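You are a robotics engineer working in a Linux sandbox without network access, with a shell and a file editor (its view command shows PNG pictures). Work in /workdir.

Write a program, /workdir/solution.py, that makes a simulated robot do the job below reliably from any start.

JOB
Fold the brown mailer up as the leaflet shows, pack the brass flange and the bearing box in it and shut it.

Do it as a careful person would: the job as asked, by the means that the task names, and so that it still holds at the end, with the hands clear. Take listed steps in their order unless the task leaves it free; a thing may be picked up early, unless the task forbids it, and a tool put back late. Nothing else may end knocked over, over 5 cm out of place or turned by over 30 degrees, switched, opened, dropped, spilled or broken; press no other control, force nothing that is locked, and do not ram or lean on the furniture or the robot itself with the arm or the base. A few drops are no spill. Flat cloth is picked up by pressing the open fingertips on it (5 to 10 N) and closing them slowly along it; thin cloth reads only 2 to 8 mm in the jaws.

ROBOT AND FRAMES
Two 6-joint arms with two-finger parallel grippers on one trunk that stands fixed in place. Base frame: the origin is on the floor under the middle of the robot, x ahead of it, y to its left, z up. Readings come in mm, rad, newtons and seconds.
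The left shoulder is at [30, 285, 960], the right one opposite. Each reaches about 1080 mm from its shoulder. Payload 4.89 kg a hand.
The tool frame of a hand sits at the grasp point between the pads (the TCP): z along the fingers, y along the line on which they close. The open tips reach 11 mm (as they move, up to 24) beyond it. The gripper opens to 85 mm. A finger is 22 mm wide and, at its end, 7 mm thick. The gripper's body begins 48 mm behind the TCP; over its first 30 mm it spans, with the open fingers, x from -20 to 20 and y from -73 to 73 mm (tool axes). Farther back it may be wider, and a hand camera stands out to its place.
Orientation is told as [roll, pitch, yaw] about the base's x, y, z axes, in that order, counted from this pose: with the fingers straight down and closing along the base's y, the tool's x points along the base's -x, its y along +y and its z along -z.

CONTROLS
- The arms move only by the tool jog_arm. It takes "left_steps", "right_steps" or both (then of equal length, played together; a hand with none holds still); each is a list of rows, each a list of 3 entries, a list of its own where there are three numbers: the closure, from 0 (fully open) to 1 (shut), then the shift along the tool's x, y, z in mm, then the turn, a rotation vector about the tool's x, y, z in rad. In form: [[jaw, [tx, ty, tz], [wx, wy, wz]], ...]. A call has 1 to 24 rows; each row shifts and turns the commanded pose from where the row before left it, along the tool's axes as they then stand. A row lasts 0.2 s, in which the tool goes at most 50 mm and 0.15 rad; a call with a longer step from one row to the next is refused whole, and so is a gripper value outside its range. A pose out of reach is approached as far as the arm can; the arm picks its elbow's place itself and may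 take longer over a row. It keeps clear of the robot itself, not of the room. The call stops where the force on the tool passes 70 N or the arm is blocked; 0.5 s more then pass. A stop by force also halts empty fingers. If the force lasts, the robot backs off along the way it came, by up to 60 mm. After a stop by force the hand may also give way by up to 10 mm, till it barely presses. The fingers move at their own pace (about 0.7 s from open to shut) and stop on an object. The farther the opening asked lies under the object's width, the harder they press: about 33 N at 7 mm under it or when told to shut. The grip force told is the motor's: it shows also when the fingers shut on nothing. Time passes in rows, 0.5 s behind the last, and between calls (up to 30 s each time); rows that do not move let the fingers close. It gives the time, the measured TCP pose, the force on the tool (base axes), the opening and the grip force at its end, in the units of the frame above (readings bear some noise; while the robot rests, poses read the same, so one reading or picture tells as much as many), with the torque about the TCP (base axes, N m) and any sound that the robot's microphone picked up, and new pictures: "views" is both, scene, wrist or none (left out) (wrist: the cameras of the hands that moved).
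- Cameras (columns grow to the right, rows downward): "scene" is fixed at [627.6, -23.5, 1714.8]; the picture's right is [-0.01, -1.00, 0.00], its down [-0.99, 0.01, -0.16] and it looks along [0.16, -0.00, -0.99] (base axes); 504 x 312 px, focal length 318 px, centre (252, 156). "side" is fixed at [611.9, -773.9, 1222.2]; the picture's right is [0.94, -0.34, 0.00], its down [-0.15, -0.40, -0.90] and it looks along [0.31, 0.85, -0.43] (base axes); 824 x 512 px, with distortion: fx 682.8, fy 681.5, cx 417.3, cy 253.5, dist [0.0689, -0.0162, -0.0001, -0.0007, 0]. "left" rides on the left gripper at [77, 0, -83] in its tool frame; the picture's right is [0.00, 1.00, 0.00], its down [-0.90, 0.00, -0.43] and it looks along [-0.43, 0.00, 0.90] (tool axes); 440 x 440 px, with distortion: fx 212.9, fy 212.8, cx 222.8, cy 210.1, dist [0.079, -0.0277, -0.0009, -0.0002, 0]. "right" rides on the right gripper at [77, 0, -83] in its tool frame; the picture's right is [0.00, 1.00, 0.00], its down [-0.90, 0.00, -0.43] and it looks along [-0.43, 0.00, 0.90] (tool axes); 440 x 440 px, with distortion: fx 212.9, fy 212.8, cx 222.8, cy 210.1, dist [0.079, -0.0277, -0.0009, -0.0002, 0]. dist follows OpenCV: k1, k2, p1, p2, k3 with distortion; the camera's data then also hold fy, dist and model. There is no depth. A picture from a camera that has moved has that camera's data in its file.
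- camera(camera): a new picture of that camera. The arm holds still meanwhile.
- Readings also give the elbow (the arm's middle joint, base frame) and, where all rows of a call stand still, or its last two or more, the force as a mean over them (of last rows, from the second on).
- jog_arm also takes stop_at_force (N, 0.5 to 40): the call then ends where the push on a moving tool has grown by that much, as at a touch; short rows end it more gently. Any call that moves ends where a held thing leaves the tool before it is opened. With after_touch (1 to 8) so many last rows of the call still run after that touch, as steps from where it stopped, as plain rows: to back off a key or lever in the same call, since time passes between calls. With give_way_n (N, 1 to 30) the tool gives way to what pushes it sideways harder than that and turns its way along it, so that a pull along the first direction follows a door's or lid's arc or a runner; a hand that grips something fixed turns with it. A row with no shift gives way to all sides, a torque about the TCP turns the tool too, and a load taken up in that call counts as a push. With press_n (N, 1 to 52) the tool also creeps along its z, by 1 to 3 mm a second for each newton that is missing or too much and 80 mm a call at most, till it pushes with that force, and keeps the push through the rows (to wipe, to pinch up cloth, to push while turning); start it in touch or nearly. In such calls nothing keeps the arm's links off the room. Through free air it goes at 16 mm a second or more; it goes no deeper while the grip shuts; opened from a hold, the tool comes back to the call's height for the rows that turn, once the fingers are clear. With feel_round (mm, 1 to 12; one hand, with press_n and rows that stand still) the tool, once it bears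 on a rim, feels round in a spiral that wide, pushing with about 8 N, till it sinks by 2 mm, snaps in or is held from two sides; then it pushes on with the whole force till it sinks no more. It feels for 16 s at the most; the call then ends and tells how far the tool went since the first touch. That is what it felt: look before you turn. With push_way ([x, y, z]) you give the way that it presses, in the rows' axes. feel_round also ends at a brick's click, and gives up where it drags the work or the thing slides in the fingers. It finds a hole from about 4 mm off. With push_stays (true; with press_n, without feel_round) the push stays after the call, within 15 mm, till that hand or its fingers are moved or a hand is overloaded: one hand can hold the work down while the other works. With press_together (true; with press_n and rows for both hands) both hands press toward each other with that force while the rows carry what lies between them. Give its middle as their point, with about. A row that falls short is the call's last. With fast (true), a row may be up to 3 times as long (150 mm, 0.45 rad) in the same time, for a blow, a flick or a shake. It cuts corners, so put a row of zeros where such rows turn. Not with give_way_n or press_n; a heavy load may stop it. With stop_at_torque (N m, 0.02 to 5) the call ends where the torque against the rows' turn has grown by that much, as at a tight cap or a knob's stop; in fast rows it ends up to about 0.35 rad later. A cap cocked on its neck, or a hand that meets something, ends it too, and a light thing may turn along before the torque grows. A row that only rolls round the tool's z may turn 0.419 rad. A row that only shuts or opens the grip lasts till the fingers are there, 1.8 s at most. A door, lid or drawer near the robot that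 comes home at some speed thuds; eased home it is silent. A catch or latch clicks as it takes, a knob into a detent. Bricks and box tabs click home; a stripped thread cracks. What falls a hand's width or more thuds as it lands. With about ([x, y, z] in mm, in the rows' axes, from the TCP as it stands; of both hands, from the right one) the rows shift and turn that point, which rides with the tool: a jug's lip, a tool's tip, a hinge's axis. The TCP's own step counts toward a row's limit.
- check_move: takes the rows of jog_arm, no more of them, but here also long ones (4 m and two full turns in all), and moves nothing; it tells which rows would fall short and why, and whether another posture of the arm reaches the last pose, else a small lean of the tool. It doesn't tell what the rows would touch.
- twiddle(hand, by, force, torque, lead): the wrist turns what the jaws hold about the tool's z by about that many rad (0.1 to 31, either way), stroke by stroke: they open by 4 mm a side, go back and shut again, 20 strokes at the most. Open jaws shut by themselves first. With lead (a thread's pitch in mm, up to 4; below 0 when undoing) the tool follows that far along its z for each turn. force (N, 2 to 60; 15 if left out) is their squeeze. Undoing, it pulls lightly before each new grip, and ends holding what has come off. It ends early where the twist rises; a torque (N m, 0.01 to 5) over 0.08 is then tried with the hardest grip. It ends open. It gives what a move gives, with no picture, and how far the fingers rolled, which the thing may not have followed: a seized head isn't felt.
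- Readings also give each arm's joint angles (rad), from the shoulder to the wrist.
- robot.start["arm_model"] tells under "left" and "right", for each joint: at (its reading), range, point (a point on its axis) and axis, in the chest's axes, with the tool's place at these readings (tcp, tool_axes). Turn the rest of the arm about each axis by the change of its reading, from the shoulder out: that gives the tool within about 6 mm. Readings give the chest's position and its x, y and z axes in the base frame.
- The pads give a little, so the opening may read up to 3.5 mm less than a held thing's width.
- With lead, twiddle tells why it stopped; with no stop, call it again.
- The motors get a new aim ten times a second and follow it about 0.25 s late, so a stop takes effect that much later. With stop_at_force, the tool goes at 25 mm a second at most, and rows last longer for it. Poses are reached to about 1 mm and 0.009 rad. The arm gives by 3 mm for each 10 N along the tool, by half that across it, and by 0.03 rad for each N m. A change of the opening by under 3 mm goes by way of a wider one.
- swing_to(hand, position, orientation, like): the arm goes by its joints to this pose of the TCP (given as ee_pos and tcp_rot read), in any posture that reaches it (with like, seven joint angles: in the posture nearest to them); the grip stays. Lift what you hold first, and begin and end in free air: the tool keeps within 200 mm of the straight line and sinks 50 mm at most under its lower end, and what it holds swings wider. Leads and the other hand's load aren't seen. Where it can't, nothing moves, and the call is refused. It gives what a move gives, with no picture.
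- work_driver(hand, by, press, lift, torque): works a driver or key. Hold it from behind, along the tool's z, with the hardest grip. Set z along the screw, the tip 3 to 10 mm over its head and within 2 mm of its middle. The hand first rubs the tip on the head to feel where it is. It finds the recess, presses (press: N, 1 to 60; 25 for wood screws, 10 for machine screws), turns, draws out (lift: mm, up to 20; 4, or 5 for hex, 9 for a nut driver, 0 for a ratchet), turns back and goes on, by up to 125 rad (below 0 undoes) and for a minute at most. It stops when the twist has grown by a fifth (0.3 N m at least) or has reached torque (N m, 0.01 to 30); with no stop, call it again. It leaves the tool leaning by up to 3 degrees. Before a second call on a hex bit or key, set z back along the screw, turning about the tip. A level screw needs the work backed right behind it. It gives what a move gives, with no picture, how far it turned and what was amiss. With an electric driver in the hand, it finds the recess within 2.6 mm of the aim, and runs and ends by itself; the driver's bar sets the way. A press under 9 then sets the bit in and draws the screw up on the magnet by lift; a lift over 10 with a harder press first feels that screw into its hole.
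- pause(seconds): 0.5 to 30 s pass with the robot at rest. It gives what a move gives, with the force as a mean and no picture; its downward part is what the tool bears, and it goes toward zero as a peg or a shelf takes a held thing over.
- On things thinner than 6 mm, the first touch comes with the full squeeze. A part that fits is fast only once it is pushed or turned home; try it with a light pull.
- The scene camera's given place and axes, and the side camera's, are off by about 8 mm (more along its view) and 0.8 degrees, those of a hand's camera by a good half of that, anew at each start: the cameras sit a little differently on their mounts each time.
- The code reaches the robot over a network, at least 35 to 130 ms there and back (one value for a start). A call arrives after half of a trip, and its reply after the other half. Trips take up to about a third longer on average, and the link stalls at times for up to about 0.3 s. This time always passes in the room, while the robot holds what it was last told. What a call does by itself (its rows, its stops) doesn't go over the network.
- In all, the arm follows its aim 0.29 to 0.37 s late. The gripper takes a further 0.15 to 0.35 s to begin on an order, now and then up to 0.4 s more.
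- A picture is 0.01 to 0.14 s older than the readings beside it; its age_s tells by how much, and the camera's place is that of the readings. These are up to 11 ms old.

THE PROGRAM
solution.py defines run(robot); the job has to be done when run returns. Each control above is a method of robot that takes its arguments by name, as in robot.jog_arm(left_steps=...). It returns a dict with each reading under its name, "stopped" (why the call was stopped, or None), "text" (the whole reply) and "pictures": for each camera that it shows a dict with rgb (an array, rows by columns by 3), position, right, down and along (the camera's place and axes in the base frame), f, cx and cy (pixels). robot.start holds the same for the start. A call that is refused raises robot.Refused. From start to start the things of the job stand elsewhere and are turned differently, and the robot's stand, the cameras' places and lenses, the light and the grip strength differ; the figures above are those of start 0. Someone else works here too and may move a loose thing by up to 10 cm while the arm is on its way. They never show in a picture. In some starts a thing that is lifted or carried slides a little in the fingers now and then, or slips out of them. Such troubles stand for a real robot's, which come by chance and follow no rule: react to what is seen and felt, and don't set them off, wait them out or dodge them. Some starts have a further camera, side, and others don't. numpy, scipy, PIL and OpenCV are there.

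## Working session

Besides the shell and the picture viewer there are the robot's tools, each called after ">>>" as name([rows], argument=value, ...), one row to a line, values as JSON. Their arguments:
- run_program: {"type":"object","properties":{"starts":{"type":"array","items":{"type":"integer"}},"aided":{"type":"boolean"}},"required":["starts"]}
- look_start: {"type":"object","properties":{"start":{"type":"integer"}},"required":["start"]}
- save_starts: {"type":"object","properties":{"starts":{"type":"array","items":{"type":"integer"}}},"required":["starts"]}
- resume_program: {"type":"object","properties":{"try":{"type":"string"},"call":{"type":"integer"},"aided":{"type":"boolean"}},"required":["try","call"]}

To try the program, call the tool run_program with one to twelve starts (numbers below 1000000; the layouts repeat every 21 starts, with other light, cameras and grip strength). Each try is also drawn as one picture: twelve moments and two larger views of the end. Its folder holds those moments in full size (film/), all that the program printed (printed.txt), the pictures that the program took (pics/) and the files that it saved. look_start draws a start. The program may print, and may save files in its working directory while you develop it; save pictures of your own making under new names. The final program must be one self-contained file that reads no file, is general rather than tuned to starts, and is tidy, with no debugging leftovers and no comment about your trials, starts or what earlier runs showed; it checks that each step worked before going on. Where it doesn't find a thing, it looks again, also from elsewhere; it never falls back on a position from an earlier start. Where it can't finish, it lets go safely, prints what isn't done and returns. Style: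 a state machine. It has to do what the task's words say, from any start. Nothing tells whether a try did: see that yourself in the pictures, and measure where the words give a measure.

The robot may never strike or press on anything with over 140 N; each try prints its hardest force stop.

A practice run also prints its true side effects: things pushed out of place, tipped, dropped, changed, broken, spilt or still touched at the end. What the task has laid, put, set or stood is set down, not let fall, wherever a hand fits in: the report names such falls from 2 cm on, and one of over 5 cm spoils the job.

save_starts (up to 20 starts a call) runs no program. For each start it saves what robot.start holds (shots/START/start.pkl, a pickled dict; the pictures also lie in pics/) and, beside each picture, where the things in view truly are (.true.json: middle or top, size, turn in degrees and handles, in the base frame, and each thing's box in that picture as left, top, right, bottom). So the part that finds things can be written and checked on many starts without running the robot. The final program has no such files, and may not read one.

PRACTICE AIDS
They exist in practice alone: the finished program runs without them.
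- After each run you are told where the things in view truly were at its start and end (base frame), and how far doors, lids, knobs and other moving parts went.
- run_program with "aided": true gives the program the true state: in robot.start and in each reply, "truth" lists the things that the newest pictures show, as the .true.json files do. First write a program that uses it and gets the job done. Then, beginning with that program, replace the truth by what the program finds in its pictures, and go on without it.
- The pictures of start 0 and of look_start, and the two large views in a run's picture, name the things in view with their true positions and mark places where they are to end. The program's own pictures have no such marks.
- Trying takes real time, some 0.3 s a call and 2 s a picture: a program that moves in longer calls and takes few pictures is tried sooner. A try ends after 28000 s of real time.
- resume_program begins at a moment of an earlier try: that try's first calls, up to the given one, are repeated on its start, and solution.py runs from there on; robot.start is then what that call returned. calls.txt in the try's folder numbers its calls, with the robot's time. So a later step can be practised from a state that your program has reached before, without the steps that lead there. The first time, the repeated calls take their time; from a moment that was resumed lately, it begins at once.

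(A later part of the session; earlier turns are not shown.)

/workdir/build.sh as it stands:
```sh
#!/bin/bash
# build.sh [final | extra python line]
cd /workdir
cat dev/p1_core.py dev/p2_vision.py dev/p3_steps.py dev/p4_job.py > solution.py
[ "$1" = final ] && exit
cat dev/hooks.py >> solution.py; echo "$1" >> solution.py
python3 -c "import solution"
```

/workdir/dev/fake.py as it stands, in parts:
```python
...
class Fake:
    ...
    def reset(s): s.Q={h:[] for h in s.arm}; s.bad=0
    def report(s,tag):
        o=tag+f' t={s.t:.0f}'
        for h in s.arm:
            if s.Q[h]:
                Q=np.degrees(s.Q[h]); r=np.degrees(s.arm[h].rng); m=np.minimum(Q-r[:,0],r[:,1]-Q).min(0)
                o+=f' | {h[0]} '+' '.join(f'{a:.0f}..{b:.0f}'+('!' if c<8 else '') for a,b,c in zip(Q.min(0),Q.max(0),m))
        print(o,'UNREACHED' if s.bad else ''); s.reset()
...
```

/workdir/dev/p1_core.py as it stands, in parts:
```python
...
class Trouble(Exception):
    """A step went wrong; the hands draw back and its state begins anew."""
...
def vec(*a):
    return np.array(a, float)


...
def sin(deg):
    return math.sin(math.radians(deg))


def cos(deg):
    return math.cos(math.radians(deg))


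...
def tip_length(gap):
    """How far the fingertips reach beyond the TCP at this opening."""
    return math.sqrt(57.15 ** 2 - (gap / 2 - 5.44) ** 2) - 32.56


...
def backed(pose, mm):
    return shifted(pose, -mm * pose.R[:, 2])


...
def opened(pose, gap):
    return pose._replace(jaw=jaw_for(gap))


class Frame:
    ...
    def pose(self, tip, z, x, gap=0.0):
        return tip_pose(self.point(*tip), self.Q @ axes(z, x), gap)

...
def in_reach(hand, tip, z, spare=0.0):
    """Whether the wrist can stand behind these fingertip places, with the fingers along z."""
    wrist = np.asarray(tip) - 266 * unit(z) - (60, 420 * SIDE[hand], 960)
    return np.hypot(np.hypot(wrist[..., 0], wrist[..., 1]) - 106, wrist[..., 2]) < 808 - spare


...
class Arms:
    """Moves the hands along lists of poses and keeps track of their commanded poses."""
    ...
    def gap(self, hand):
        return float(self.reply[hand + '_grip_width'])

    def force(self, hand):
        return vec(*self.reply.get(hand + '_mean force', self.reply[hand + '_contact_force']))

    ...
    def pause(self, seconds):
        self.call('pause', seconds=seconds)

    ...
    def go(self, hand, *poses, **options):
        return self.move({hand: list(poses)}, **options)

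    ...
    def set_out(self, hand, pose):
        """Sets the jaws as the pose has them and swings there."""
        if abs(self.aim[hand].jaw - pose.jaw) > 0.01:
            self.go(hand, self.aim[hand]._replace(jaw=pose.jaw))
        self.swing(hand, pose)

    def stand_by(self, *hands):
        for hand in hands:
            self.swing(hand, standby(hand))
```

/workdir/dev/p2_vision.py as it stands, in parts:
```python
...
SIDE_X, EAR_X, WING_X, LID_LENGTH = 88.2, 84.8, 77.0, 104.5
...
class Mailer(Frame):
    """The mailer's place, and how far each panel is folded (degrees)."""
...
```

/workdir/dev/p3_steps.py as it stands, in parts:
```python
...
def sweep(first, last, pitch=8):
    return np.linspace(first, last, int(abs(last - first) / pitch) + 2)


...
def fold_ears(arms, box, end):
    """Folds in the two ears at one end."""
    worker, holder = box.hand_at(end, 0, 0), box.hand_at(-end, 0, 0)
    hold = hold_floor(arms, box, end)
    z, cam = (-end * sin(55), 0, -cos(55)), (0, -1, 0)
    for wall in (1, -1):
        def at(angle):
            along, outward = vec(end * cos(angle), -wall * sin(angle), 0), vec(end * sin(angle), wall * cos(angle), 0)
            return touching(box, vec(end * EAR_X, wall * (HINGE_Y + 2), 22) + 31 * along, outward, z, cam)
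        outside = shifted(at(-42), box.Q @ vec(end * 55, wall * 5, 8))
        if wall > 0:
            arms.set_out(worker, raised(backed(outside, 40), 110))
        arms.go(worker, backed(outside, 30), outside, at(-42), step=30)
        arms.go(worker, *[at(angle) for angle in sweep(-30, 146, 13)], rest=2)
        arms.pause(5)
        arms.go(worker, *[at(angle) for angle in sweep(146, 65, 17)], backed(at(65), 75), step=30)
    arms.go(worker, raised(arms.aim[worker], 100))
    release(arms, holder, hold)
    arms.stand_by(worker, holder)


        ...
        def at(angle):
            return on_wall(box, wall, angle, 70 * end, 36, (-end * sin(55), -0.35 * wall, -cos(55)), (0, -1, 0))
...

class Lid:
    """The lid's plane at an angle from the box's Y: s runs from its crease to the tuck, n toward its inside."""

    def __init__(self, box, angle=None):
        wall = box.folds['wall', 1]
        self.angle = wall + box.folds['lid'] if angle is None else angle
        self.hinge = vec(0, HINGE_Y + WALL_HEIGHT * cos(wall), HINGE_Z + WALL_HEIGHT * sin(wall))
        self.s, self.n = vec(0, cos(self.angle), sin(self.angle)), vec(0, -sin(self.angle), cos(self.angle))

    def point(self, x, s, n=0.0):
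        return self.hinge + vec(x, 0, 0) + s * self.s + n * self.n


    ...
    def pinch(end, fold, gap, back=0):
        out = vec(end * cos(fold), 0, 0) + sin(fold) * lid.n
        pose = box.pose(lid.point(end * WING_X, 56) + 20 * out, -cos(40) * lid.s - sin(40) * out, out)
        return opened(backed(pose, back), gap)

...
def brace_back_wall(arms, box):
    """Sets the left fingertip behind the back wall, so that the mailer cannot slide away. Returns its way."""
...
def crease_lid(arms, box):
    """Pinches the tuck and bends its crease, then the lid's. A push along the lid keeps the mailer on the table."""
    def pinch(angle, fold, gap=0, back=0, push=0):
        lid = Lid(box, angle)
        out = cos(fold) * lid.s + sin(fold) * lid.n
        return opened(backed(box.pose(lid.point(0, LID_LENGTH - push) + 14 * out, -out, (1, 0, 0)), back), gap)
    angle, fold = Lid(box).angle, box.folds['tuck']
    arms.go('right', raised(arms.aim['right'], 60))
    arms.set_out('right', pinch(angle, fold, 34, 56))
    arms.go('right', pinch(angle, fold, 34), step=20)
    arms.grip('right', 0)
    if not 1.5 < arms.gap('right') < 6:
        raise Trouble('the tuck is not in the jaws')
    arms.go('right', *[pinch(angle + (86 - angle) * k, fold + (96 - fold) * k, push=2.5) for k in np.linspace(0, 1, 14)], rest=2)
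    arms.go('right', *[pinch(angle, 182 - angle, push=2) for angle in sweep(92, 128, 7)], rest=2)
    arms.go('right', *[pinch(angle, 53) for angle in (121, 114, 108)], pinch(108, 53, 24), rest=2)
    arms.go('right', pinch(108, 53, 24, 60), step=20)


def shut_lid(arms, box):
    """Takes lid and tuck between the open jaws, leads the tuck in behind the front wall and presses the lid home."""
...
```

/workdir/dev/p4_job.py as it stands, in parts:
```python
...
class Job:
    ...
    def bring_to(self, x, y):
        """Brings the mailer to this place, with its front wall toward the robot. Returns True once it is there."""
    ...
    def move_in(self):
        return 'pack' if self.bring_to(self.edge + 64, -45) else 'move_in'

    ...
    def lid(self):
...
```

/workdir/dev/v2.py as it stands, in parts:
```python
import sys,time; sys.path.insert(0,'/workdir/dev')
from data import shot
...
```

View /workdir/runs/040_start8/film.png

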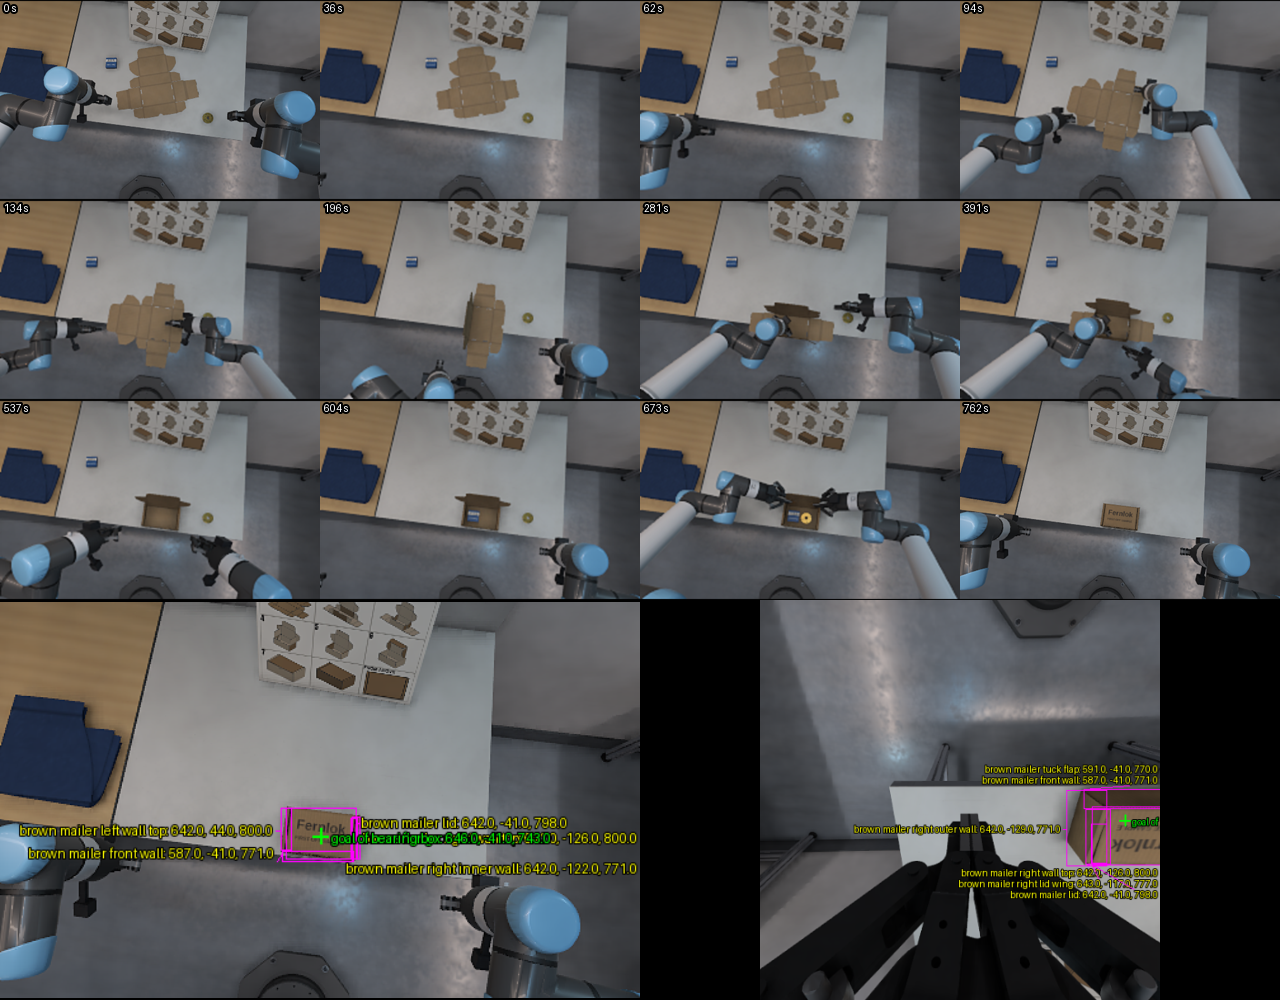

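```bash
cd /workdir && cat > dev/t4.py <<'E'
import sys; sys.path[:0]=['/workdir','/workdir/dev']
import numpy as np, fake, solution as S
class F(fake.Fake):
    def rep(s):
        r=super().rep()
        for h in s.arm: r[h+'_grip_width']=max(3,r[h+'_grip_width'])
        return r
for edge in (580,630,680):
  for lean in (0,20,30):
    S.TUCK_LEAN=lean
    f=F(); a=S.Arms(f); a.stand_by(*S.HANDS); f.reset()
    box=S.Mailer(edge+64,-45,-90,{('wall',1):84,'lid':-4})
    S.brace_back_wall(a,box)
    if lean==0: f.report(f'{edge} brace')
    f.reset()
    S.crease_lid(a,box); f.report(f'{edge} {lean} crease')
    S.shut_lid(a,box); f.report('      shut')
print(np.degrees(f.arm['right'].rng).round())
E
python3 - <<'E'
p='/workdir/dev/p3_steps.py'; s=open(p).read()
s=s.replace("""        return opened(backed(box.pose(lid.point(0, LID_LENGTH - push) + 14 * out, -out, (1, 0, 0)), back), gap)""",
"""        z = -cos(TUCK_LEAN) * out - vec(sin(TUCK_LEAN), 0, 0)
        return opened(box.pose(lid.point(0, LID_LENGTH - push) + (16 + back) * out, z, (1, 0, 0)), gap)""")
s=s.replace("class Lid:","TUCK_LEAN = 20\n\n\nclass Lid:")
open(p,'w').write(s)
E
./build.sh "" && python3 dev/t4.py
```

```text
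580 brace t=10 | l -6..7 0..57 59..117 82..118 35..90 -26..-6 
580 0 crease t=25 | r -6..36 -3..63 42..119 80..260 87..125 -91..-6 
      shut t=51 | r -6..34 0..35 76..119 104..212 86..120 -73..-6 
580 20 crease t=25 | r -6..24 -3..62 58..127 92..267! 68..94 -91..-6 
      shut t=51 | r -6..27 0..35 76..126 104..225 86..102 -81..-6 
580 30 crease t=25 | r -6..17 -3..61 65..129 98..269! 59..90 -91..-6 
      shut t=51 | r -6..27 0..35 76..128 104..228 79..102 -84..-6 
630 brace t=10 | l -6..7 0..64 43..117 74..118 35..90 -26..-6 
630 0 crease t=25 | r -6..33 -3..64 21..115 70..255 87..122 -91..-6 
      shut t=51 | r -6..31 0..41 67..117 100..209 86..118 -75..-6 
630 20 crease t=25 | r -6..22 -3..62 44..121 86..262 68..91 -91..-6 
      shut t=51 | r -6..25 0..41 67..120 100..221 86..101 -82..-6 
630 30 crease t=25 | r -6..15 -3..62 52..122 92..263 59..90 -91..-6 
      shut t=51 | r -6..25 0..41 67..121 100..223 78..101 -84..-6 
680 brace t=10 | l -6..6 0..77 15..117 60..118 35..90 -26..-6 
680 0 crease t=25 | r -6..30 -3..153! -107..115! 53..155 87..119 -91..-6 UNREACHED
      shut t=51 | r -6..28 96..140! -117..-55! -7..94 86..115 -76..-6 
680 20 crease t=25 | r -6..19 -3..64 21..115 75..256 69..90 -91..-6 
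      shut t=51 | r -6..23 0..47 55..117 95..217 86..100 -83..-6 
680 30 crease t=25 | r -6..14 -3..64 34..115 83..257 59..90 -90..-6 
      shut t=51 | r -6..23 0..47 55..117 95..219 76..100 -85..-6 
[[-170.  170.]
 [ -95.  112.]
 [   2.  164.]
 [ -66.  273.]
 [-170.  170.]
 [-175.  175.]]
```

```bash
cd /workdir && python3 - <<'E'
p='/workdir/dev/p3_steps.py'; s=open(p).read()
s=s.replace("TUCK_LEAN = 20\n\n\nclass Lid:","class Lid:")
s=s.replace("""        z = -cos(TUCK_LEAN) * out - vec(sin(TUCK_LEAN), 0, 0)
        return opened(box.pose(lid.point(0, LID_LENGTH - push) + (16 + back) * out, z, (1, 0, 0)), gap)
    angle, fold = Lid(box).angle, box.folds['tuck']
""","""        z = -cos(lean) * out - vec(sin(lean), 0, 0)
        return opened(box.pose(lid.point(0, LID_LENGTH - push) + (14 + lean / 10 + back) * out, z, (1, 0, 0)), gap)
    angle, fold = Lid(box).angle, box.folds['tuck']
    for lean in 0, 10, 20, 30:
        above = pinch(angle, fold, 34, 56)
        if in_reach('right', backed(above, -tip_length(0)).p, above.R[:, 2], 15):
            break
""")
s=s.replace("arms.set_out('right', pinch(angle, fold, 34, 56))","arms.set_out('right', above)")
s=s.replace("""        arms.pause(5)
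        arms.go(worker, *[at(angle) for angle in sweep(146, 65, 17)]""","""        arms.pause(5)
        if np.linalg.norm(arms.force(worker)) < 0.35:
            raise Trouble('no ear bears on the finger')
        arms.go(worker, *[at(angle) for angle in sweep(146, 65, 17)]""")
open(p,'w').write(s)
p='/workdir/dev/p4_job.py'; s=open(p).read()
s=s.replace("self.bring_to(self.edge + 64, -45)","self.bring_to(self.edge + 58, -30)")
open(p,'w').write(s)
p='/workdir/dev/t4.py'; s=open(p).read()
s=s.replace("for lean in (0,20,30)","for lean in (0,)").replace("edge+64,-45","edge+64,-30")
open(p,'w').write(s)
E
./build.sh "" && python3 dev/t4.py | head -9; nproc
```

```text
580 brace t=10 | l -6..6 0..57 59..117 81..118 35..90 -28..-6 
580 0 crease t=25 | r -6..37 -3..63 40..117 79..258 87..127 -91..-6 
      shut t=51 | r -6..36 0..36 75..117 103..210 85..121 -72..-6 
630 brace t=10 | l -6..5 0..63 43..117 73..118 36..90 -28..-6 
630 0 crease t=25 | r -6..29 -3..63 31..116 78..258 78..108 -91..-6 
      shut t=51 | r -6..28 0..42 65..117 99..214 86..106 -78..-6 
680 brace t=10 | l -6..5 0..76 16..117 59..118 36..90 -27..-6 
680 0 crease t=25 | r -6..16 -3..64 32..115 83..256 59..90 -91..-6 
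      shut t=51 | r -6..24 0..48 53..117 94..218 78..101 -84..-6 
2
```

>>> run_program(starts=[0,1,2,3,4,5,6,9,10,15], aided=true)

```text
start 0: the program ran to its end; ended at 836 s after 451 calls; force stops 1, the hardest at 70 N; side effects: none; picture: runs/041_start0/film.png
truly, at the start (base frame, mm): brown mailer middle [730.0, -39.0, 741.0], turned -104.0 degrees; brass flange middle [863.0, -244.0, 748.0], turned -62.0 degrees; brown mailer inside top [734.0, -40.0, 743.0], turned -104.0 degrees; bearing box middle [905.0, 182.0, 749.0], turned 33.0 degrees; brown mailer left front ear middle [675.0, 86.0, 741.0], turned to -0.0 degrees (shut 90.0, open 0.0); brown mailer front wall middle [649.0, -19.0, 741.0], turned to -0.0 degrees (shut 90.0, open 0.0); brown mailer left wall top middle [765.0, 108.0, 741.0], turned to 0.0 degrees (shut 90.0, open 0.0); brown mailer left inner wall middle [773.0, 139.0, 741.0], turned to 0.0 degrees (shut 90.0, open 0.0); brown mailer left outer wall middle [757.0, 76.0, 741.0], turned to -0.0 degrees (shut 90.0, open 0.0); brown mailer right inner wall middle [687.0, -217.0, 741.0], turned to 0.0 degrees (shut 90.0, open 0.0); brown mailer right wall top middle [695.0, -186.0, 741.0], turned to 0.0 degrees (shut 90.0, open 0.0); brown mailer right front ear middle [625.0, -125.0, 741.0], turned to -0.0 degrees (shut 90.0, open 0.0); brown mailer right outer wall middle [702.0, -154.0, 741.0], turned to -0.0 degrees (shut 90.0, open 0.0); brown mailer left back ear middle [835.0, 48.0, 741.0], turned to 0.0 degrees (shut 90.0, open 0.0); brown mailer right back ear middle [784.0, -164.0, 741.0], turned to 0.0 degrees (shut 90.0, open 0.0); brown mailer back wall middle [811.0, -58.0, 741.0], turned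 to -0.0 degrees (shut 90.0, open 0.0)
truly, at the end (base frame, mm): brown mailer middle [678.0, -19.0, 741.0], turned -90.0 degrees; brass flange middle [675.0, -46.0, 751.0], turned -73.0 degrees; brown mailer inside top [682.0, -19.0, 743.0], turned -90.0 degrees; bearing box middle [679.0, 15.0, 752.0], turned 0.0 degrees; brown mailer right wall top middle [678.0, -104.0, 801.0], turned to 88.3 degrees (shut 90.0, open 0.0); brown mailer right front ear middle [647.0, -104.0, 770.0], turned to 89.5 degrees (shut 90.0, open 0.0); brown mailer right outer wall middle [678.0, -108.0, 771.0], turned to 89.5 degrees (shut 90.0, open 0.0); brown mailer right inner wall middle [678.0, -100.0, 772.0], turned to 91.0 degrees (shut 90.0, open 0.0); brown mailer right lid wing middle [679.0, -94.0, 777.0], turned to 94.8 degrees (shut 90.0, open 0.0); brown mailer left wall top middle [679.0, 66.0, 800.0], turned to 90.5 degrees (shut 90.0, open 0.0); brown mailer left front ear middle [648.0, 66.0, 770.0], turned to 89.5 degrees (shut 90.0, open 0.0); brown mailer right back ear middle [708.0, -104.0, 769.0], turned to 89.5 degrees (shut 90.0, open 0.0); brown mailer left outer wall middle [679.0, 70.0, 771.0], turned to 89.5 degrees (shut 90.0, open 0.0); brown mailer left inner wall middle [679.0, 62.0, 771.0], turned to 88.8 degrees (shut 90.0, open 0.0); brown mailer left lid wing middle [680.0, 56.0, 777.0], turned to 96.2 degrees (shut 90.0, open 0.0); brown mailer left back ear middle [709.0, 66.0, 769.0], turned to 89.5 degrees (shut 90.0, open 0.0)
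truly, parts that move: brown mailer left front ear turns from 90 (shut) to 0 (open) degrees: -0 at the start, -33.3 to 141.9 on the way, 89.5 at the end; brown mailer front wall turns from 90 (shut) to 0 (open) degrees: -0 at the start, -0.1 to 148.2 on the way, 89.1 at the end; brown mailer left wall top turns from 90 (shut) to 0 (open) degrees: 0 at the start, -0.2 to 98.1 on the way, 90.5 at the end; brown mailer left inner wall turns from 90 (shut) to 0 (open) degrees: 0 at the start, 0 to 108.5 on the way, 88.8 at the end; brown mailer left outer wall turns from 90 (shut) to 0 (open) degrees: -0 at the start, -0.1 to 90.4 on the way, 89.5 at the end; brown mailer right inner wall turns from 90 (shut) to 0 (open) degrees: 0 at the start, 0 to 108.8 on the way, 91 at the end; brown mailer right wall top turns from 90 (shut) to 0 (open) degrees: 0 at the start, -0.1 to 98.6 on the way, 88.3 at the end; brown mailer right front ear turns from 90 (shut) to 0 (open) degrees: -0 at the start, -33.3 to 154.5 on the way, 89.5 at the end
clear_table: the bearing box is not in the jaws
drag: stopped in row 9 (left hand): the force on the tool passed its limit at 70 N (the readings are from after the stop); the commanded pose is now the measured one
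The mailer is folded, packed and shut.

start 1: the program ran to its end; ended at 747 s after 404 calls; force stops 0; side effects: none; picture: runs/041_start1/film.png
truly, at the start (base frame, mm): brown mailer middle [859.0, 125.0, 741.0], turned 65.0 degrees; brass flange middle [821.0, -270.0, 748.0], turned 134.0 degrees; brown mailer inside top [855.0, 127.0, 743.0], turned 65.0 degrees; bearing box middle [704.0, 364.0, 749.0], turned 174.0 degrees; brown mailer tuck flap middle [638.0, 229.0, 741.0], turned to -0.0 degrees (shut 90.0, open 0.0); brown mailer right lid wing middle [751.0, 285.0, 741.0], turned to 0.0 degrees (shut 90.0, open 0.0); brown mailer lid middle [709.0, 196.0, 741.0], turned to -0.0 degrees (shut 90.0, open 0.0); brown mailer left lid wing middle [666.0, 107.0, 741.0], turned to 0.0 degrees (shut 90.0, open 0.0); brown mailer back wall middle [783.0, 161.0, 741.0], turned to -0.0 degrees (shut 90.0, open 0.0); brown mailer right back ear middle [831.0, 258.0, 741.0], turned to 0.0 degrees (shut 90.0, open 0.0); brown mailer left inner wall middle [780.0, -41.0, 741.0], turned to 0.0 degrees (shut 90.0, open 0.0); brown mailer left back ear middle [738.0, 62.0, 741.0], turned to 0.0 degrees (shut 90.0, open 0.0); brown mailer left wall top middle [794.0, -12.0, 741.0], turned to 0.0 degrees (shut 90.0, open 0.0); brown mailer left outer wall middle [808.0, 18.0, 741.0], turned to -0.0 degrees (shut 90.0, open 0.0); brown mailer right outer wall middle [909.0, 231.0, 741.0], turned to -0.0 degrees (shut 90.0, open 0.0); brown mailer right wall top middle [923.0, 261.0, 741.0], turned to 0.0 degrees (shut 90.0, open 0.0)
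truly, at the end (base frame, mm): brown mailer middle [630.0, -28.0, 741.0], turned -91.0 degrees; brass flange middle [628.0, -55.0, 751.0], turned 122.0 degrees; brown mailer inside top [634.0, -28.0, 743.0], turned -91.0 degrees; bearing box middle [631.0, 13.0, 752.0], turned 180.0 degrees; brown mailer right wall top middle [629.0, -113.0, 801.0], turned to 89.0 degrees (shut 90.0, open 0.0); brown mailer right front ear middle [598.0, -112.0, 770.0], turned to 89.5 degrees (shut 90.0, open 0.0); brown mailer right outer wall middle [629.0, -116.0, 771.0], turned to 89.5 degrees (shut 90.0, open 0.0); brown mailer right inner wall middle [629.0, -109.0, 772.0], turned to 90.3 degrees (shut 90.0, open 0.0); brown mailer right lid wing middle [630.0, -104.0, 777.0], turned to 93.1 degrees (shut 90.0, open 0.0); brown mailer right back ear middle [659.0, -113.0, 769.0], turned to 89.5 degrees (shut 90.0, open 0.0); brown mailer left wall top middle [631.0, 58.0, 801.0], turned to 90.2 degrees (shut 90.0, open 0.0); brown mailer left front ear middle [600.0, 58.0, 770.0], turned to 89.5 degrees (shut 90.0, open 0.0); brown mailer left outer wall middle [631.0, 61.0, 771.0], turned to 89.5 degrees (shut 90.0, open 0.0); brown mailer left inner wall middle [631.0, 54.0, 772.0], turned to 89.1 degrees (shut 90.0, open 0.0); brown mailer left lid wing middle [632.0, 48.0, 777.0], turned to 92.5 degrees (shut 90.0, open 0.0); brown mailer lid middle [630.0, -28.0, 798.0], turned to 91.2 degrees (shut 90.0, open 0.0)
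truly, parts that move: brown mailer tuck flap turns from 90 (shut) to 0 (open) degrees: -0 at the start, -0.1 to 106 on the way, 88.3 at the end; brown mailer right lid wing turns from 90 (shut) to 0 (open) degrees: 0 at the start, 0 to 166.3 on the way, 93.1 at the end; brown mailer lid turns from 90 (shut) to 0 (open) degrees: -0 at the start, -1.9 to 91.3 on the way, 91.2 at the end; brown mailer left lid wing turns from 90 (shut) to 0 (open) degrees: 0 at the start, -0.3 to 164.4 on the way, 92.5 at the end; brown mailer back wall turns from 90 (shut) to 0 (open) degrees: -0 at the start, -0.1 to 148.4 on the way, 91.3 at the end; brown mailer right back ear turns from 90 (shut) to 0 (open) degrees: 0 at the start, -28.1 to 139.9 on the way, 89.5 at the end; brown mailer left inner wall turns from 90 (shut) to 0 (open) degrees: 0 at the start, 0 to 108.8 on the way, 89.1 at the end; brown mailer left back ear turns from 90 (shut) to 0 (open) degrees: 0 at the start, -28.1 to 141.3 on the way, 89.5 at the end
The mailer is folded, packed and shut.

start 2: the program ran to its end; ended at 833 s after 460 calls; force stops 0; side effects: none; picture: runs/041_start2/film.png
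truly, at the start (base frame, mm): brown mailer middle [798.0, 190.0, 741.0], turned -136.0 degrees; brass flange middle [757.0, -156.0, 748.0], turned -103.0 degrees; brown mailer inside top [800.0, 187.0, 743.0], turned -136.0 degrees; bearing box middle [715.0, 408.0, 749.0], turned -126.0 degrees; brown mailer right inner wall middle [666.0, 63.0, 741.0], turned to 0.0 degrees (shut 90.0, open 0.0); brown mailer right wall top middle [689.0, 85.0, 741.0], turned to 0.0 degrees (shut 90.0, open 0.0); brown mailer right back ear middle [777.0, 55.0, 741.0], turned to 0.0 degrees (shut 90.0, open 0.0); brown mailer front wall middle [740.0, 250.0, 741.0], turned to 0.0 degrees (shut 90.0, open 0.0); brown mailer right outer wall middle [713.0, 108.0, 741.0], turned to -0.0 degrees (shut 90.0, open 0.0); brown mailer right lid wing middle [842.0, 2.0, 741.0], turned to 0.0 degrees (shut 90.0, open 0.0); brown mailer right front ear middle [662.0, 174.0, 741.0], turned to -0.0 degrees (shut 90.0, open 0.0); brown mailer left front ear middle [819.0, 324.0, 741.0], turned to -0.0 degrees (shut 90.0, open 0.0)
truly, at the end (base frame, mm): brown mailer middle [683.0, -25.0, 741.0], turned -90.0 degrees; brass flange middle [680.0, -53.0, 751.0], turned -117.0 degrees; brown mailer inside top [687.0, -25.0, 743.0], turned -90.0 degrees; bearing box middle [684.0, 16.0, 752.0], turned -90.0 degrees; brown mailer right wall top middle [683.0, -110.0, 801.0], turned to 90.4 degrees (shut 90.0, open 0.0); brown mailer right front ear middle [652.0, -110.0, 770.0], turned to 89.5 degrees (shut 90.0, open 0.0); brown mailer right outer wall middle [683.0, -114.0, 771.0], turned to 89.5 degrees (shut 90.0, open 0.0); brown mailer right inner wall middle [683.0, -106.0, 771.0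], turned to 88.9 degrees (shut 90.0, open 0.0); brown mailer right lid wing middle [683.0, -101.0, 777.0], turned to 93.7 degrees (shut 90.0, open 0.0); brown mailer right back ear middle [712.0, -110.0, 769.0], turned to 89.5 degrees (shut 90.0, open 0.0); brown mailer left wall top middle [682.0, 60.0, 800.0], turned to 90.5 degrees (shut 90.0, open 0.0); brown mailer left front ear middle [652.0, 60.0, 770.0], turned to 89.5 degrees (shut 90.0, open 0.0); brown mailer left outer wall middle [682.0, 63.0, 771.0], turned to 89.5 degrees (shut 90.0, open 0.0); brown mailer left inner wall middle [682.0, 56.0, 771.0], turned to 88.8 degrees (shut 90.0, open 0.0); brown mailer left lid wing middle [683.0, 51.0, 777.0], turned to 93.2 degrees (shut 90.0, open 0.0); brown mailer front wall middle [628.0, -25.0, 771.0], turned to 89.1 degrees (shut 90.0, open 0.0)
truly, parts that move: brown mailer right inner wall turns from 90 (shut) to 0 (open) degrees: 0 at the start, 0 to 110.3 on the way, 88.9 at the end; brown mailer right wall top turns from 90 (shut) to 0 (open) degrees: 0 at the start, -0.1 to 93.2 on the way, 90.4 at the end; brown mailer right back ear turns from 90 (shut) to 0 (open) degrees: 0 at the start, -28.3 to 144.4 on the way, 89.5 at the end; brown mailer front wall turns from 90 (shut) to 0 (open) degrees: 0 at the start, 0 to 146.7 on the way, 89.1 at the end; brown mailer right outer wall turns from 90 (shut) to 0 (open) degrees: -0 at the start, -1.9 to 90.4 on the way, 89.5 at the end; brown mailer right lid wing turns from 90 (shut) to 0 (open) degrees: 0 at the start, -0.4 to 165.1 on the way, 93.7 at the end; brown mailer right front ear turns from 90 (shut) to 0 (open) degrees: -0 at the start, -27.9 to 138.3 on the way, 89.5 at the end; brown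 mailer left front ear turns from 90 (shut) to 0 (open) degrees: -0 at the start, -27.9 to 145.5 on the way, 89.5 at the end
clear_table: stopped in row 4 (right hand): the held thing left the tool; the commanded pose is now the measured one
pack: the bearing box is not in the jaws
The mailer is folded, packed and shut.

start 3: the program ran to its end; ended at 799 s after 452 calls; force stops 1, the hardest at 70 N; side effects: none; picture: runs/041_start3/film.png
truly, at the start (base frame, mm): brown mailer middle [769.0, 23.0, 741.0], turned -137.0 degrees; brass flange middle [695.0, -189.0, 748.0], turned -120.0 degrees; brown mailer inside top [772.0, 20.0, 743.0], turned -137.0 degrees; bearing box middle [772.0, 443.0, 749.0], turned 63.0 degrees; brown mailer right inner wall middle [636.0, -103.0, 741.0], turned to 0.0 degrees (shut 90.0, open 0.0); brown mailer right wall top middle [660.0, -80.0, 741.0], turned to 0.0 degrees (shut 90.0, open 0.0); brown mailer right back ear middle [747.0, -111.0, 741.0], turned to 0.0 degrees (shut 90.0, open 0.0); brown mailer right outer wall middle [684.0, -58.0, 741.0], turned to -0.0 degrees (shut 90.0, open 0.0); brown mailer right lid wing middle [812.0, -165.0, 741.0], turned to 0.0 degrees (shut 90.0, open 0.0); brown mailer right front ear middle [634.0, 8.0, 741.0], turned to -0.0 degrees (shut 90.0, open 0.0); brown mailer back wall middle [827.0, -38.0, 741.0], turned to -0.0 degrees (shut 90.0, open 0.0); brown mailer lid middle [883.0, -97.0, 741.0], turned to -0.0 degrees (shut 90.0, open 0.0); brown mailer left front ear middle [792.0, 158.0, 741.0], turned to -0.0 degrees (shut 90.0, open 0.0); brown mailer tuck flap middle [937.0, -154.0, 741.0], turned to -0.0 degrees (shut 90.0, open 0.0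); brown mailer front wall middle [712.0, 84.0, 741.0], turned to 0.0 degrees (shut 90.0, open 0.0)
truly, at the end (base frame, mm): brown mailer middle [633.0, -16.0, 741.0], turned -90.0 degrees; brass flange middle [636.0, -48.0, 751.0], turned -127.0 degrees; brown mailer inside top [637.0, -16.0, 743.0], turned -90.0 degrees; bearing box middle [637.0, 23.0, 752.0], turned 92.0 degrees; brown mailer right wall top middle [634.0, -101.0, 801.0], turned to 86.0 degrees (shut 90.0, open 0.0); brown mailer right front ear middle [603.0, -101.0, 770.0], turned to 89.5 degrees (shut 90.0, open 0.0); brown mailer right outer wall middle [634.0, -105.0, 771.0], turned to 89.5 degrees (shut 90.0, open 0.0); brown mailer right inner wall middle [634.0, -97.0, 772.0], turned to 93.2 degrees (shut 90.0, open 0.0); brown mailer right lid wing middle [635.0, -92.0, 777.0], turned to 92.3 degrees (shut 90.0, open 0.0); brown mailer left wall top middle [633.0, 69.0, 801.0], turned to 90.2 degrees (shut 90.0, open 0.0); brown mailer right back ear middle [664.0, -101.0, 769.0], turned to 89.5 degrees (shut 90.0, open 0.0); brown mailer left front ear middle [602.0, 69.0, 770.0], turned to 89.5 degrees (shut 90.0, open 0.0); brown mailer left outer wall middle [633.0, 73.0, 771.0], turned to 89.5 degrees (shut 90.0, open 0.0); brown mailer left inner wall middle [633.0, 65.0, 772.0], turned to 89.1 degrees (shut 90.0, open 0.0); brown mailer left lid wing middle [634.0, 61.0, 777.0], turned to 91.1 degrees (shut 90.0, open 0.0); brown mailer left back ear middle [662.0, 69.0, 769.0], turned to 89.5 degrees (shut 90.0, open 0.0)
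truly, parts that move: brown mailer right inner wall turns from 90 (shut) to 0 (open) degrees: 0 at the start, 0 to 109.6 on the way, 93.2 at the end; brown mailer right wall top turns from 90 (shut) to 0 (open) degrees: 0 at the start, -0.1 to 89.8 on the way, 86 at the end; brown mailer right back ear turns from 90 (shut) to 0 (open) degrees: 0 at the start, -28.4 to 140.3 on the way, 89.5 at the end; brown mailer right outer wall turns from 90 (shut) to 0 (open) degrees: -0 at the start, -1.9 to 90.4 on the way, 89.5 at the end; brown mailer right lid wing turns from 90 (shut) to 0 (open) degrees: 0 at the start, -0.1 to 165.1 on the way, 92.3 at the end; brown mailer right front ear turns from 90 (shut) to 0 (open) degrees: -0 at the start, -32.2 to 142.6 on the way, 89.5 at the end; brown mailer back wall turns from 90 (shut) to 0 (open) degrees: -0 at the start, -0 to 148.5 on the way, 91.3 at the end; brown mailer lid turns from 90 (shut) to 0 (open) degrees: -0 at the start, -0.7 to 91.3 on the way, 91.2 at the end
drag: stopped in row 8 (left hand): the force on the tool passed its limit at 70 N (the readings are from after the stop); the commanded pose is now the measured one
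pack: stopped in row 14 (left hand): the held thing left the tool; the commanded pose is now the measured one
wings: a wing is not in the jaws
The mailer is folded, packed and shut.

start 4: the program ran to its end; ended at 751 s after 394 calls; force stops 0; side effects: none; picture: runs/041_start4/film.png
truly, at the start (base frame, mm): brown mailer middle [765.0, 133.0, 741.0], turned -66.0 degrees; brass flange middle [682.0, -108.0, 748.0], turned 53.0 degrees; brown mailer inside top [768.0, 134.0, 743.0], turned -66.0 degrees; bearing box middle [802.0, 460.0, 749.0], turned -98.0 degrees; brown mailer right front ear middle [734.0, 0.0, 741.0], turned to -0.0 degrees (shut 90.0, open 0.0); brown mailer front wall middle [689.0, 99.0, 741.0], turned to 0.0 degrees (shut 90.0, open 0.0); brown mailer right wall top middle [826.0, -5.0, 741.0], turned to 0.0 degrees (shut 90.0, open 0.0); brown mailer right inner wall middle [840.0, -35.0, 741.0], turned to 0.0 degrees (shut 90.0, open 0.0); brown mailer right outer wall middle [813.0, 25.0, 741.0], turned to -0.0 degrees (shut 90.0, open 0.0)
truly, at the end (base frame, mm): brown mailer middle [631.0, -30.0, 741.0], turned -90.0 degrees; brass flange middle [630.0, -57.0, 751.0], turned 38.0 degrees; brown mailer inside top [635.0, -30.0, 743.0], turned -90.0 degrees; bearing box middle [631.0, 10.0, 752.0], turned -89.0 degrees; brown mailer right wall top middle [631.0, -115.0, 801.0], turned to 88.8 degrees (shut 90.0, open 0.0); brown mailer right front ear middle [601.0, -116.0, 770.0], turned to 89.5 degrees (shut 90.0, open 0.0); brown mailer right outer wall middle [631.0, -119.0, 771.0], turned to 89.5 degrees (shut 90.0, open 0.0); brown mailer right inner wall middle [631.0, -112.0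, 772.0], turned to 90.5 degrees (shut 90.0, open 0.0); brown mailer right lid wing middle [632.0, -106.0, 777.0], turned to 92.6 degrees (shut 90.0, open 0.0); brown mailer right back ear middle [661.0, -115.0, 769.0], turned to 89.5 degrees (shut 90.0, open 0.0); brown mailer left wall top middle [630.0, 55.0, 800.0], turned to 92.1 degrees (shut 90.0, open 0.0); brown mailer left front ear middle [599.0, 55.0, 770.0], turned to 89.5 degrees (shut 90.0, open 0.0); brown mailer left outer wall middle [630.0, 58.0, 771.0], turned to 89.5 degrees (shut 90.0, open 0.0); brown mailer left inner wall middle [630.0, 51.0, 771.0], turned to 87.2 degrees (shut 90.0, open 0.0); brown mailer left lid wing middle [631.0, 46.0, 777.0], turned to 92.5 degrees (shut 90.0, open 0.0); brown mailer lid middle [631.0, -30.0, 798.0], turned to 91.2 degrees (shut 90.0, open 0.0)
truly, parts that move: brown mailer right front ear turns from 90 (shut) to 0 (open) degrees: -0 at the start, -27.9 to 140 on the way, 89.5 at the end; brown mailer front wall turns from 90 (shut) to 0 (open) degrees: 0 at the start, -0.1 to 147 on the way, 89.1 at the end; brown mailer right wall top turns from 90 (shut) to 0 (open) degrees: 0 at the start, 0 to 96.5 on the way, 88.8 at the end; brown mailer right inner wall turns from 90 (shut) to 0 (open) degrees: 0 at the start, 0 to 108.9 on the way, 90.5 at the end; brown mailer right outer wall turns from 90 (shut) to 0 (open) degrees: -0 at the start, -0 to 90.4 on the way, 89.5 at the end; brown mailer left inner wall turns from 90 (shut) to 0 (open) degrees: 0 at the start, 0 to 108.1 on the way, 87.2 at the end; brown mailer left front ear turns from 90 (shut) to 0 (open) degrees: -0 at the start, -27.9 to 143.5 on the way, 89.5 at the end; brown mailer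 left wall top turns from 90 (shut) to 0 (open) degrees: 0 at the start, -0.1 to 97.9 on the way, 92.1 at the end
The mailer is folded, packed and shut.

start 5: the program ran to its end; ended at 784 s after 424 calls; force stops 1, the hardest at 70 N; side effects: none; picture: runs/041_start5/film.png
truly, at the start (base frame, mm): brown mailer middle [775.0, 68.0, 741.0], turned -70.0 degrees; brass flange middle [688.0, -144.0, 748.0], turned -18.0 degrees; brown mailer inside top [779.0, 69.0, 743.0], turned -70.0 degrees; bearing box middle [691.0, 465.0, 749.0], turned 62.0 degrees; brown mailer right front ear middle [735.0, -62.0, 741.0], turned to -0.0 degrees (shut 90.0, open 0.0); brown mailer front wall middle [697.0, 40.0, 741.0], turned to 0.0 degrees (shut 90.0, open 0.0); brown mailer left inner wall middle [713.0, 240.0, 741.0], turned to 0.0 degrees (shut 90.0, open 0.0); brown mailer left wall top middle [724.0, 210.0, 741.0], turned to 0.0 degrees (shut 90.0, open 0.0); brown mailer left front ear middle [661.0, 142.0, 741.0], turned to -0.0 degrees (shut 90.0, open 0.0); brown mailer right outer wall middle [815.0, -43.0, 741.0], turned to -0.0 degrees (shut 90.0, open 0.0); brown mailer right wall top middle [826.0, -74.0, 741.0], turned to 0.0 degrees (shut 90.0, open 0.0); brown mailer left outer wall middle [735.0, 179.0, 741.0], turned to -0.0 degrees (shut 90.0, open 0.0); brown mailer right inner wall middle [837.0, -104.0, 741.0], turned to 0.0 degrees (shut 90.0, open 0.0); brown mailer left back ear middle [815.0, 198.0, 741.0], turned to 0.0 degrees (shut 90.0, open 0.0)
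truly, at the end (base frame, mm): brown mailer middle [641.0, -30.0, 741.0], turned -91.0 degrees; brass flange middle [637.0, -58.0, 751.0], turned -33.0 degrees; brown mailer inside top [645.0, -30.0, 743.0], turned -91.0 degrees; bearing box middle [642.0, 9.0, 752.0], turned 90.0 degrees; brown mailer right wall top middle [639.0, -115.0, 801.0], turned to 88.8 degrees (shut 90.0, open 0.0); brown mailer right front ear middle [609.0, -114.0, 770.0], turned to 89.5 degrees (shut 90.0, open 0.0); brown mailer right outer wall middle [639.0, -118.0, 771.0], turned to 89.5 degrees (shut 90.0, open 0.0); brown mailer right inner wall middle [640.0, -111.0, 772.0], turned to 90.5 degrees (shut 90.0, open 0.0); brown mailer right lid wing middle [640.0, -105.0, 777.0], turned to 94.5 degrees (shut 90.0, open 0.0); brown mailer right back ear middle [669.0, -115.0, 769.0], turned to 89.5 degrees (shut 90.0, open 0.0); brown mailer left wall top middle [643.0, 56.0, 800.0], turned to 93.4 degrees (shut 90.0, open 0.0); brown mailer left front ear middle [612.0, 56.0, 770.0], turned to 89.5 degrees (shut 90.0, open 0.0); brown mailer left outer wall middle [643.0, 59.0, 771.0], turned to 89.5 degrees (shut 90.0, open 0.0); brown mailer left inner wall middle [642.0, 52.0, 771.0], turned to 85.9 degrees (shut 90.0, open 0.0); brown mailer left lid wing middle [643.0, 46.0, 777.0], turned to 92.9 degrees (shut 90.0, open 0.0); brown mailer front wall middle [587.0, -29.0, 771.0], turned to 89.0 degrees (shut 90.0, open 0.0)
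truly, parts that move: brown mailer right front ear turns from 90 (shut) to 0 (open) degrees: -0 at the start, -39.4 to 141 on the way, 89.5 at the end; brown mailer front wall turns from 90 (shut) to 0 (open) degrees: 0 at the start, -0.1 to 149.7 on the way, 89 at the end; brown mailer left inner wall turns from 90 (shut) to 0 (open) degrees: 0 at the start, 0 to 108.3 on the way, 85.9 at the end; brown mailer left wall top turns from 90 (shut) to 0 (open) degrees: 0 at the start, -0.1 to 98.1 on the way, 93.4 at the end; brown mailer left front ear turns from 90 (shut) to 0 (open) degrees: -0 at the start, -39.4 to 143.1 on the way, 89.5 at the end; brown mailer right outer wall turns from 90 (shut) to 0 (open) degrees: -0 at the start, -0.1 to 90.4 on the way, 89.5 at the end; brown mailer right wall top turns from 90 (shut) to 0 (open) degrees: 0 at the start, -0.2 to 97.6 on the way, 88.8 at the end; brown mailer left outer wall turns from 90 (shut) to 0 (open) degrees: -0 at the start, -2 to 90.4 on the way, 89.5 at the end
sides: stopped in row 3 (right hand): the force on the tool passed its limit at 70 N (the readings are from after the stop); the commanded pose is now the measured one
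The mailer is folded, packed and shut.

start 6: the program ran to its end; ended at 889 s after 498 calls; force stops 0; side effects: none; picture: runs/041_start6/film.png
truly, at the start (base frame, mm): brown mailer middle [795.0, 222.0, 741.0], turned -78.0 degrees; brass flange middle [864.0, -78.0, 748.0], turned -151.0 degrees; brown mailer inside top [799.0, 222.0, 743.0], turned -78.0 degrees; bearing box middle [879.0, 477.0, 749.0], turned 123.0 degrees; brown mailer left inner wall middle [757.0, 401.0, 741.0], turned to 0.0 degrees (shut 90.0, open 0.0); brown mailer left wall top middle [763.0, 369.0, 741.0], turned to 0.0 degrees (shut 90.0, open 0.0); brown mailer left front ear middle [692.0, 311.0, 741.0], turned to -0.0 degrees (shut 90.0, open 0.0); brown mailer left outer wall middle [770.0, 337.0, 741.0], turned to -0.0 degrees (shut 90.0, open 0.0); folded blue shorts middle [772.0, 765.0, 764.0], turned -89.0 degrees; folded blue shorts middle [765.0, 768.0, 748.0], turned -91.0 degrees; brown mailer left back ear middle [852.0, 345.0, 741.0], turned to 0.0 degrees (shut 90.0, open 0.0); brown mailer front wall middle [714.0, 204.0, 741.0], turned to 0.0 degrees (shut 90.0, open 0.0)
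truly, at the end (base frame, mm): brown mailer middle [636.0, -31.0, 741.0], turned -90.0 degrees; brass flange middle [637.0, -58.0, 751.0], turned 167.0 degrees; brown mailer inside top [640.0, -31.0, 743.0], turned -90.0 degrees; bearing box middle [636.0, 10.0, 752.0], turned 90.0 degrees; brown mailer right wall top middle [636.0, -116.0, 801.0], turned to 89.9 degrees (shut 90.0, open 0.0); brown mailer right front ear middle [605.0, -116.0, 770.0], turned to 89.5 degrees (shut 90.0, open 0.0); brown mailer right outer wall middle [636.0, -119.0, 771.0], turned to 89.5 degrees (shut 90.0, open 0.0); brown mailer right inner wall middle [636.0, -112.0, 772.0], turned to 89.4 degrees (shut 90.0, open 0.0); brown mailer right lid wing middle [636.0, -107.0, 777.0], turned to 91.9 degrees (shut 90.0, open 0.0); brown mailer right back ear middle [665.0, -116.0, 769.0], turned to 89.5 degrees (shut 90.0, open 0.0); brown mailer left wall top middle [636.0, 55.0, 801.0], turned to 89.6 degrees (shut 90.0, open 0.0); brown mailer left front ear middle [606.0, 55.0, 770.0], turned to 89.5 degrees (shut 90.0, open 0.0); brown mailer left outer wall middle [636.0, 58.0, 771.0], turned to 89.5 degrees (shut 90.0, open 0.0); brown mailer left inner wall middle [636.0, 51.0, 772.0], turned to 89.7 degrees (shut 90.0, open 0.0); brown mailer left lid wing middle [637.0, 46.0, 777.0], turned to 91.8 degrees (shut 90.0, open 0.0); brown mailer front wall middle [581.0, -30.0, 771.0], turned to 89.0 degrees (shut 90.0, open 0.0)
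truly, parts that move: brown mailer left inner wall turns from 90 (shut) to 0 (open) degrees: 0 at the start, 0 to 108.4 on the way, 89.7 at the end; brown mailer left wall top turns from 90 (shut) to 0 (open) degrees: 0 at the start, 0 to 97 on the way, 89.6 at the end; brown mailer left front ear turns from 90 (shut) to 0 (open) degrees: -0 at the start, -31.9 to 144.5 on the way, 89.5 at the end; brown mailer left outer wall turns from 90 (shut) to 0 (open) degrees: -0 at the start, -2 to 90.4 on the way, 89.5 at the end; brown mailer left back ear turns from 90 (shut) to 0 (open) degrees: 0 at the start, -27.8 to 141.7 on the way, 89.5 at the end; brown mailer front wall turns from 90 (shut) to 0 (open) degrees: 0 at the start, -0.1 to 147.9 on the way, 89 at the end; brown mailer right front ear turns from 90 (shut) to 0 (open) degrees: -0 at the start, -31.9 to 142.2 on the way, 89.5 at the end; brown mailer back wall turns from 90 (shut) to 0 (open) degrees: -0 at the start, -0.1 to 148.3 on the way, 91.3 at the end
clear_table: the bearing box is not in the jaws
pack: stopped in row 12 (right hand): the held thing left the tool; the commanded pose is now the measured one
pack: the brass flange is not in the jaws
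The mailer is folded, packed and shut.

start 9: the program ran to its end; ended at 788 s after 422 calls; force stops 0; side effects: none; picture: runs/041_start9/film.png
truly, at the start (base frame, mm): brown mailer middle [796.0, 144.0, 741.0], turned -83.0 degrees; brass flange middle [908.0, -208.0, 748.0], turned -27.0 degrees; brown mailer inside top [800.0, 144.0, 743.0], turned -83.0 degrees; bearing box middle [903.0, 314.0, 749.0], turned -121.0 degrees; brown mailer left inner wall middle [773.0, 325.0, 741.0], turned to 0.0 degrees (shut 90.0, open 0.0); brown mailer left wall top middle [777.0, 293.0, 741.0], turned to 0.0 degrees (shut 90.0, open 0.0); brown mailer left front ear middle [701.0, 241.0, 741.0], turned to -0.0 degrees (shut 90.0, open 0.0); brown mailer left outer wall middle [781.0, 261.0, 741.0], turned to -0.0 degrees (shut 90.0, open 0.0); brown mailer right inner wall middle [820.0, -38.0, 741.0], turned to 0.0 degrees (shut 90.0, open 0.0); brown mailer left back ear middle [864.0, 262.0, 741.0], turned to 0.0 degrees (shut 90.0, open 0.0); brown mailer right front ear middle [729.0, 25.0, 741.0], turned to -0.0 degrees (shut 90.0, open 0.0); brown mailer right wall top middle [816.0, -6.0, 741.0], turned to 0.0 degrees (shut 90.0, open 0.0); brown mailer front wall middle [714.0, 133.0, 741.0], turned to 0.0 degrees (shut 90.0, open 0.0); brown mailer right outer wall middle [812.0, 27.0, 741.0], turned to -0.0 degrees (shut 90.0, open 0.0); brown mailer left lid wing middle [948.0, 263.0, 741.0], turned to 0.0 degrees (shut 90.0, open 0.0); brown mailer back wall middle [879.0, 154.0, 741.0], turned to -0.0 degrees (shut 90.0, open 0.0)
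truly, at the end (base frame, mm): brown mailer middle [735.0, -28.0, 741.0], turned -89.0 degrees; brass flange middle [736.0, -56.0, 751.0], turned -37.0 degrees; brown mailer inside top [739.0, -28.0, 743.0], turned -89.0 degrees; bearing box middle [738.0, 13.0, 752.0], turned -89.0 degrees; brown mailer right front ear middle [706.0, -113.0, 770.0], turned to 89.5 degrees (shut 90.0, open 0.0); brown mailer right wall top middle [736.0, -113.0, 801.0], turned to 89.7 degrees (shut 90.0, open 0.0); brown mailer right outer wall middle [736.0, -116.0, 771.0], turned to 89.5 degrees (shut 90.0, open 0.0); brown mailer right inner wall middle [736.0, -109.0, 772.0], turned to 89.6 degrees (shut 90.0, open 0.0); brown mailer right lid wing middle [737.0, -103.0, 777.0], turned to 93.5 degrees (shut 90.0, open 0.0); brown mailer left front ear middle [703.0, 57.0, 770.0], turned to 89.5 degrees (shut 90.0, open 0.0); brown mailer right back ear middle [766.0, -112.0, 769.0], turned to 89.5 degrees (shut 90.0, open 0.0); brown mailer left wall top middle [734.0, 58.0, 801.0], turned to 89.1 degrees (shut 90.0, open 0.0); brown mailer front wall middle [681.0, -28.0, 771.0], turned to 89.0 degrees (shut 90.0, open 0.0); brown mailer left outer wall middle [734.0, 61.0, 771.0], turned to 89.5 degrees (shut 90.0, open 0.0); brown mailer tuck flap middle [684.0, -28.0, 770.0], turned to 88.3 degrees (shut 90.0, open 0.0); brown mailer left inner wall middle [734.0, 54.0, 772.0], turned to 90.2 degrees (shut 90.0, open 0.0)
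truly, parts that move: brown mailer left inner wall turns from 90 (shut) to 0 (open) degrees: 0 at the start, 0 to 109.2 on the way, 90.2 at the end; brown mailer left wall top turns from 90 (shut) to 0 (open) degrees: 0 at the start, -0.1 to 95 on the way, 89.1 at the end; brown mailer left front ear turns from 90 (shut) to 0 (open) degrees: -0 at the start, -28.5 to 142.4 on the way, 89.5 at the end; brown mailer left outer wall turns from 90 (shut) to 0 (open) degrees: -0 at the start, -2 to 90.4 on the way, 89.5 at the end; brown mailer right inner wall turns from 90 (shut) to 0 (open) degrees: 0 at the start, 0 to 109.1 on the way, 89.6 at the end; brown mailer left back ear turns from 90 (shut) to 0 (open) degrees: 0 at the start, -26.9 to 140.9 on the way, 89.5 at the end; brown mailer right front ear turns from 90 (shut) to 0 (open) degrees: -0 at the start, -28.5 to 145.5 on the way, 89.5 at the end; brown mailer right wall top turns from 90 (shut) to 0 (open) degrees: 0 at the start, -0.1 to 93.2 on the way, 89.7 at the end
The mailer is folded, packed and shut.

start 10: the program ran to its end; ended at 719 s after 395 calls; force stops 0; side effects: none; picture: runs/041_start10/film.png
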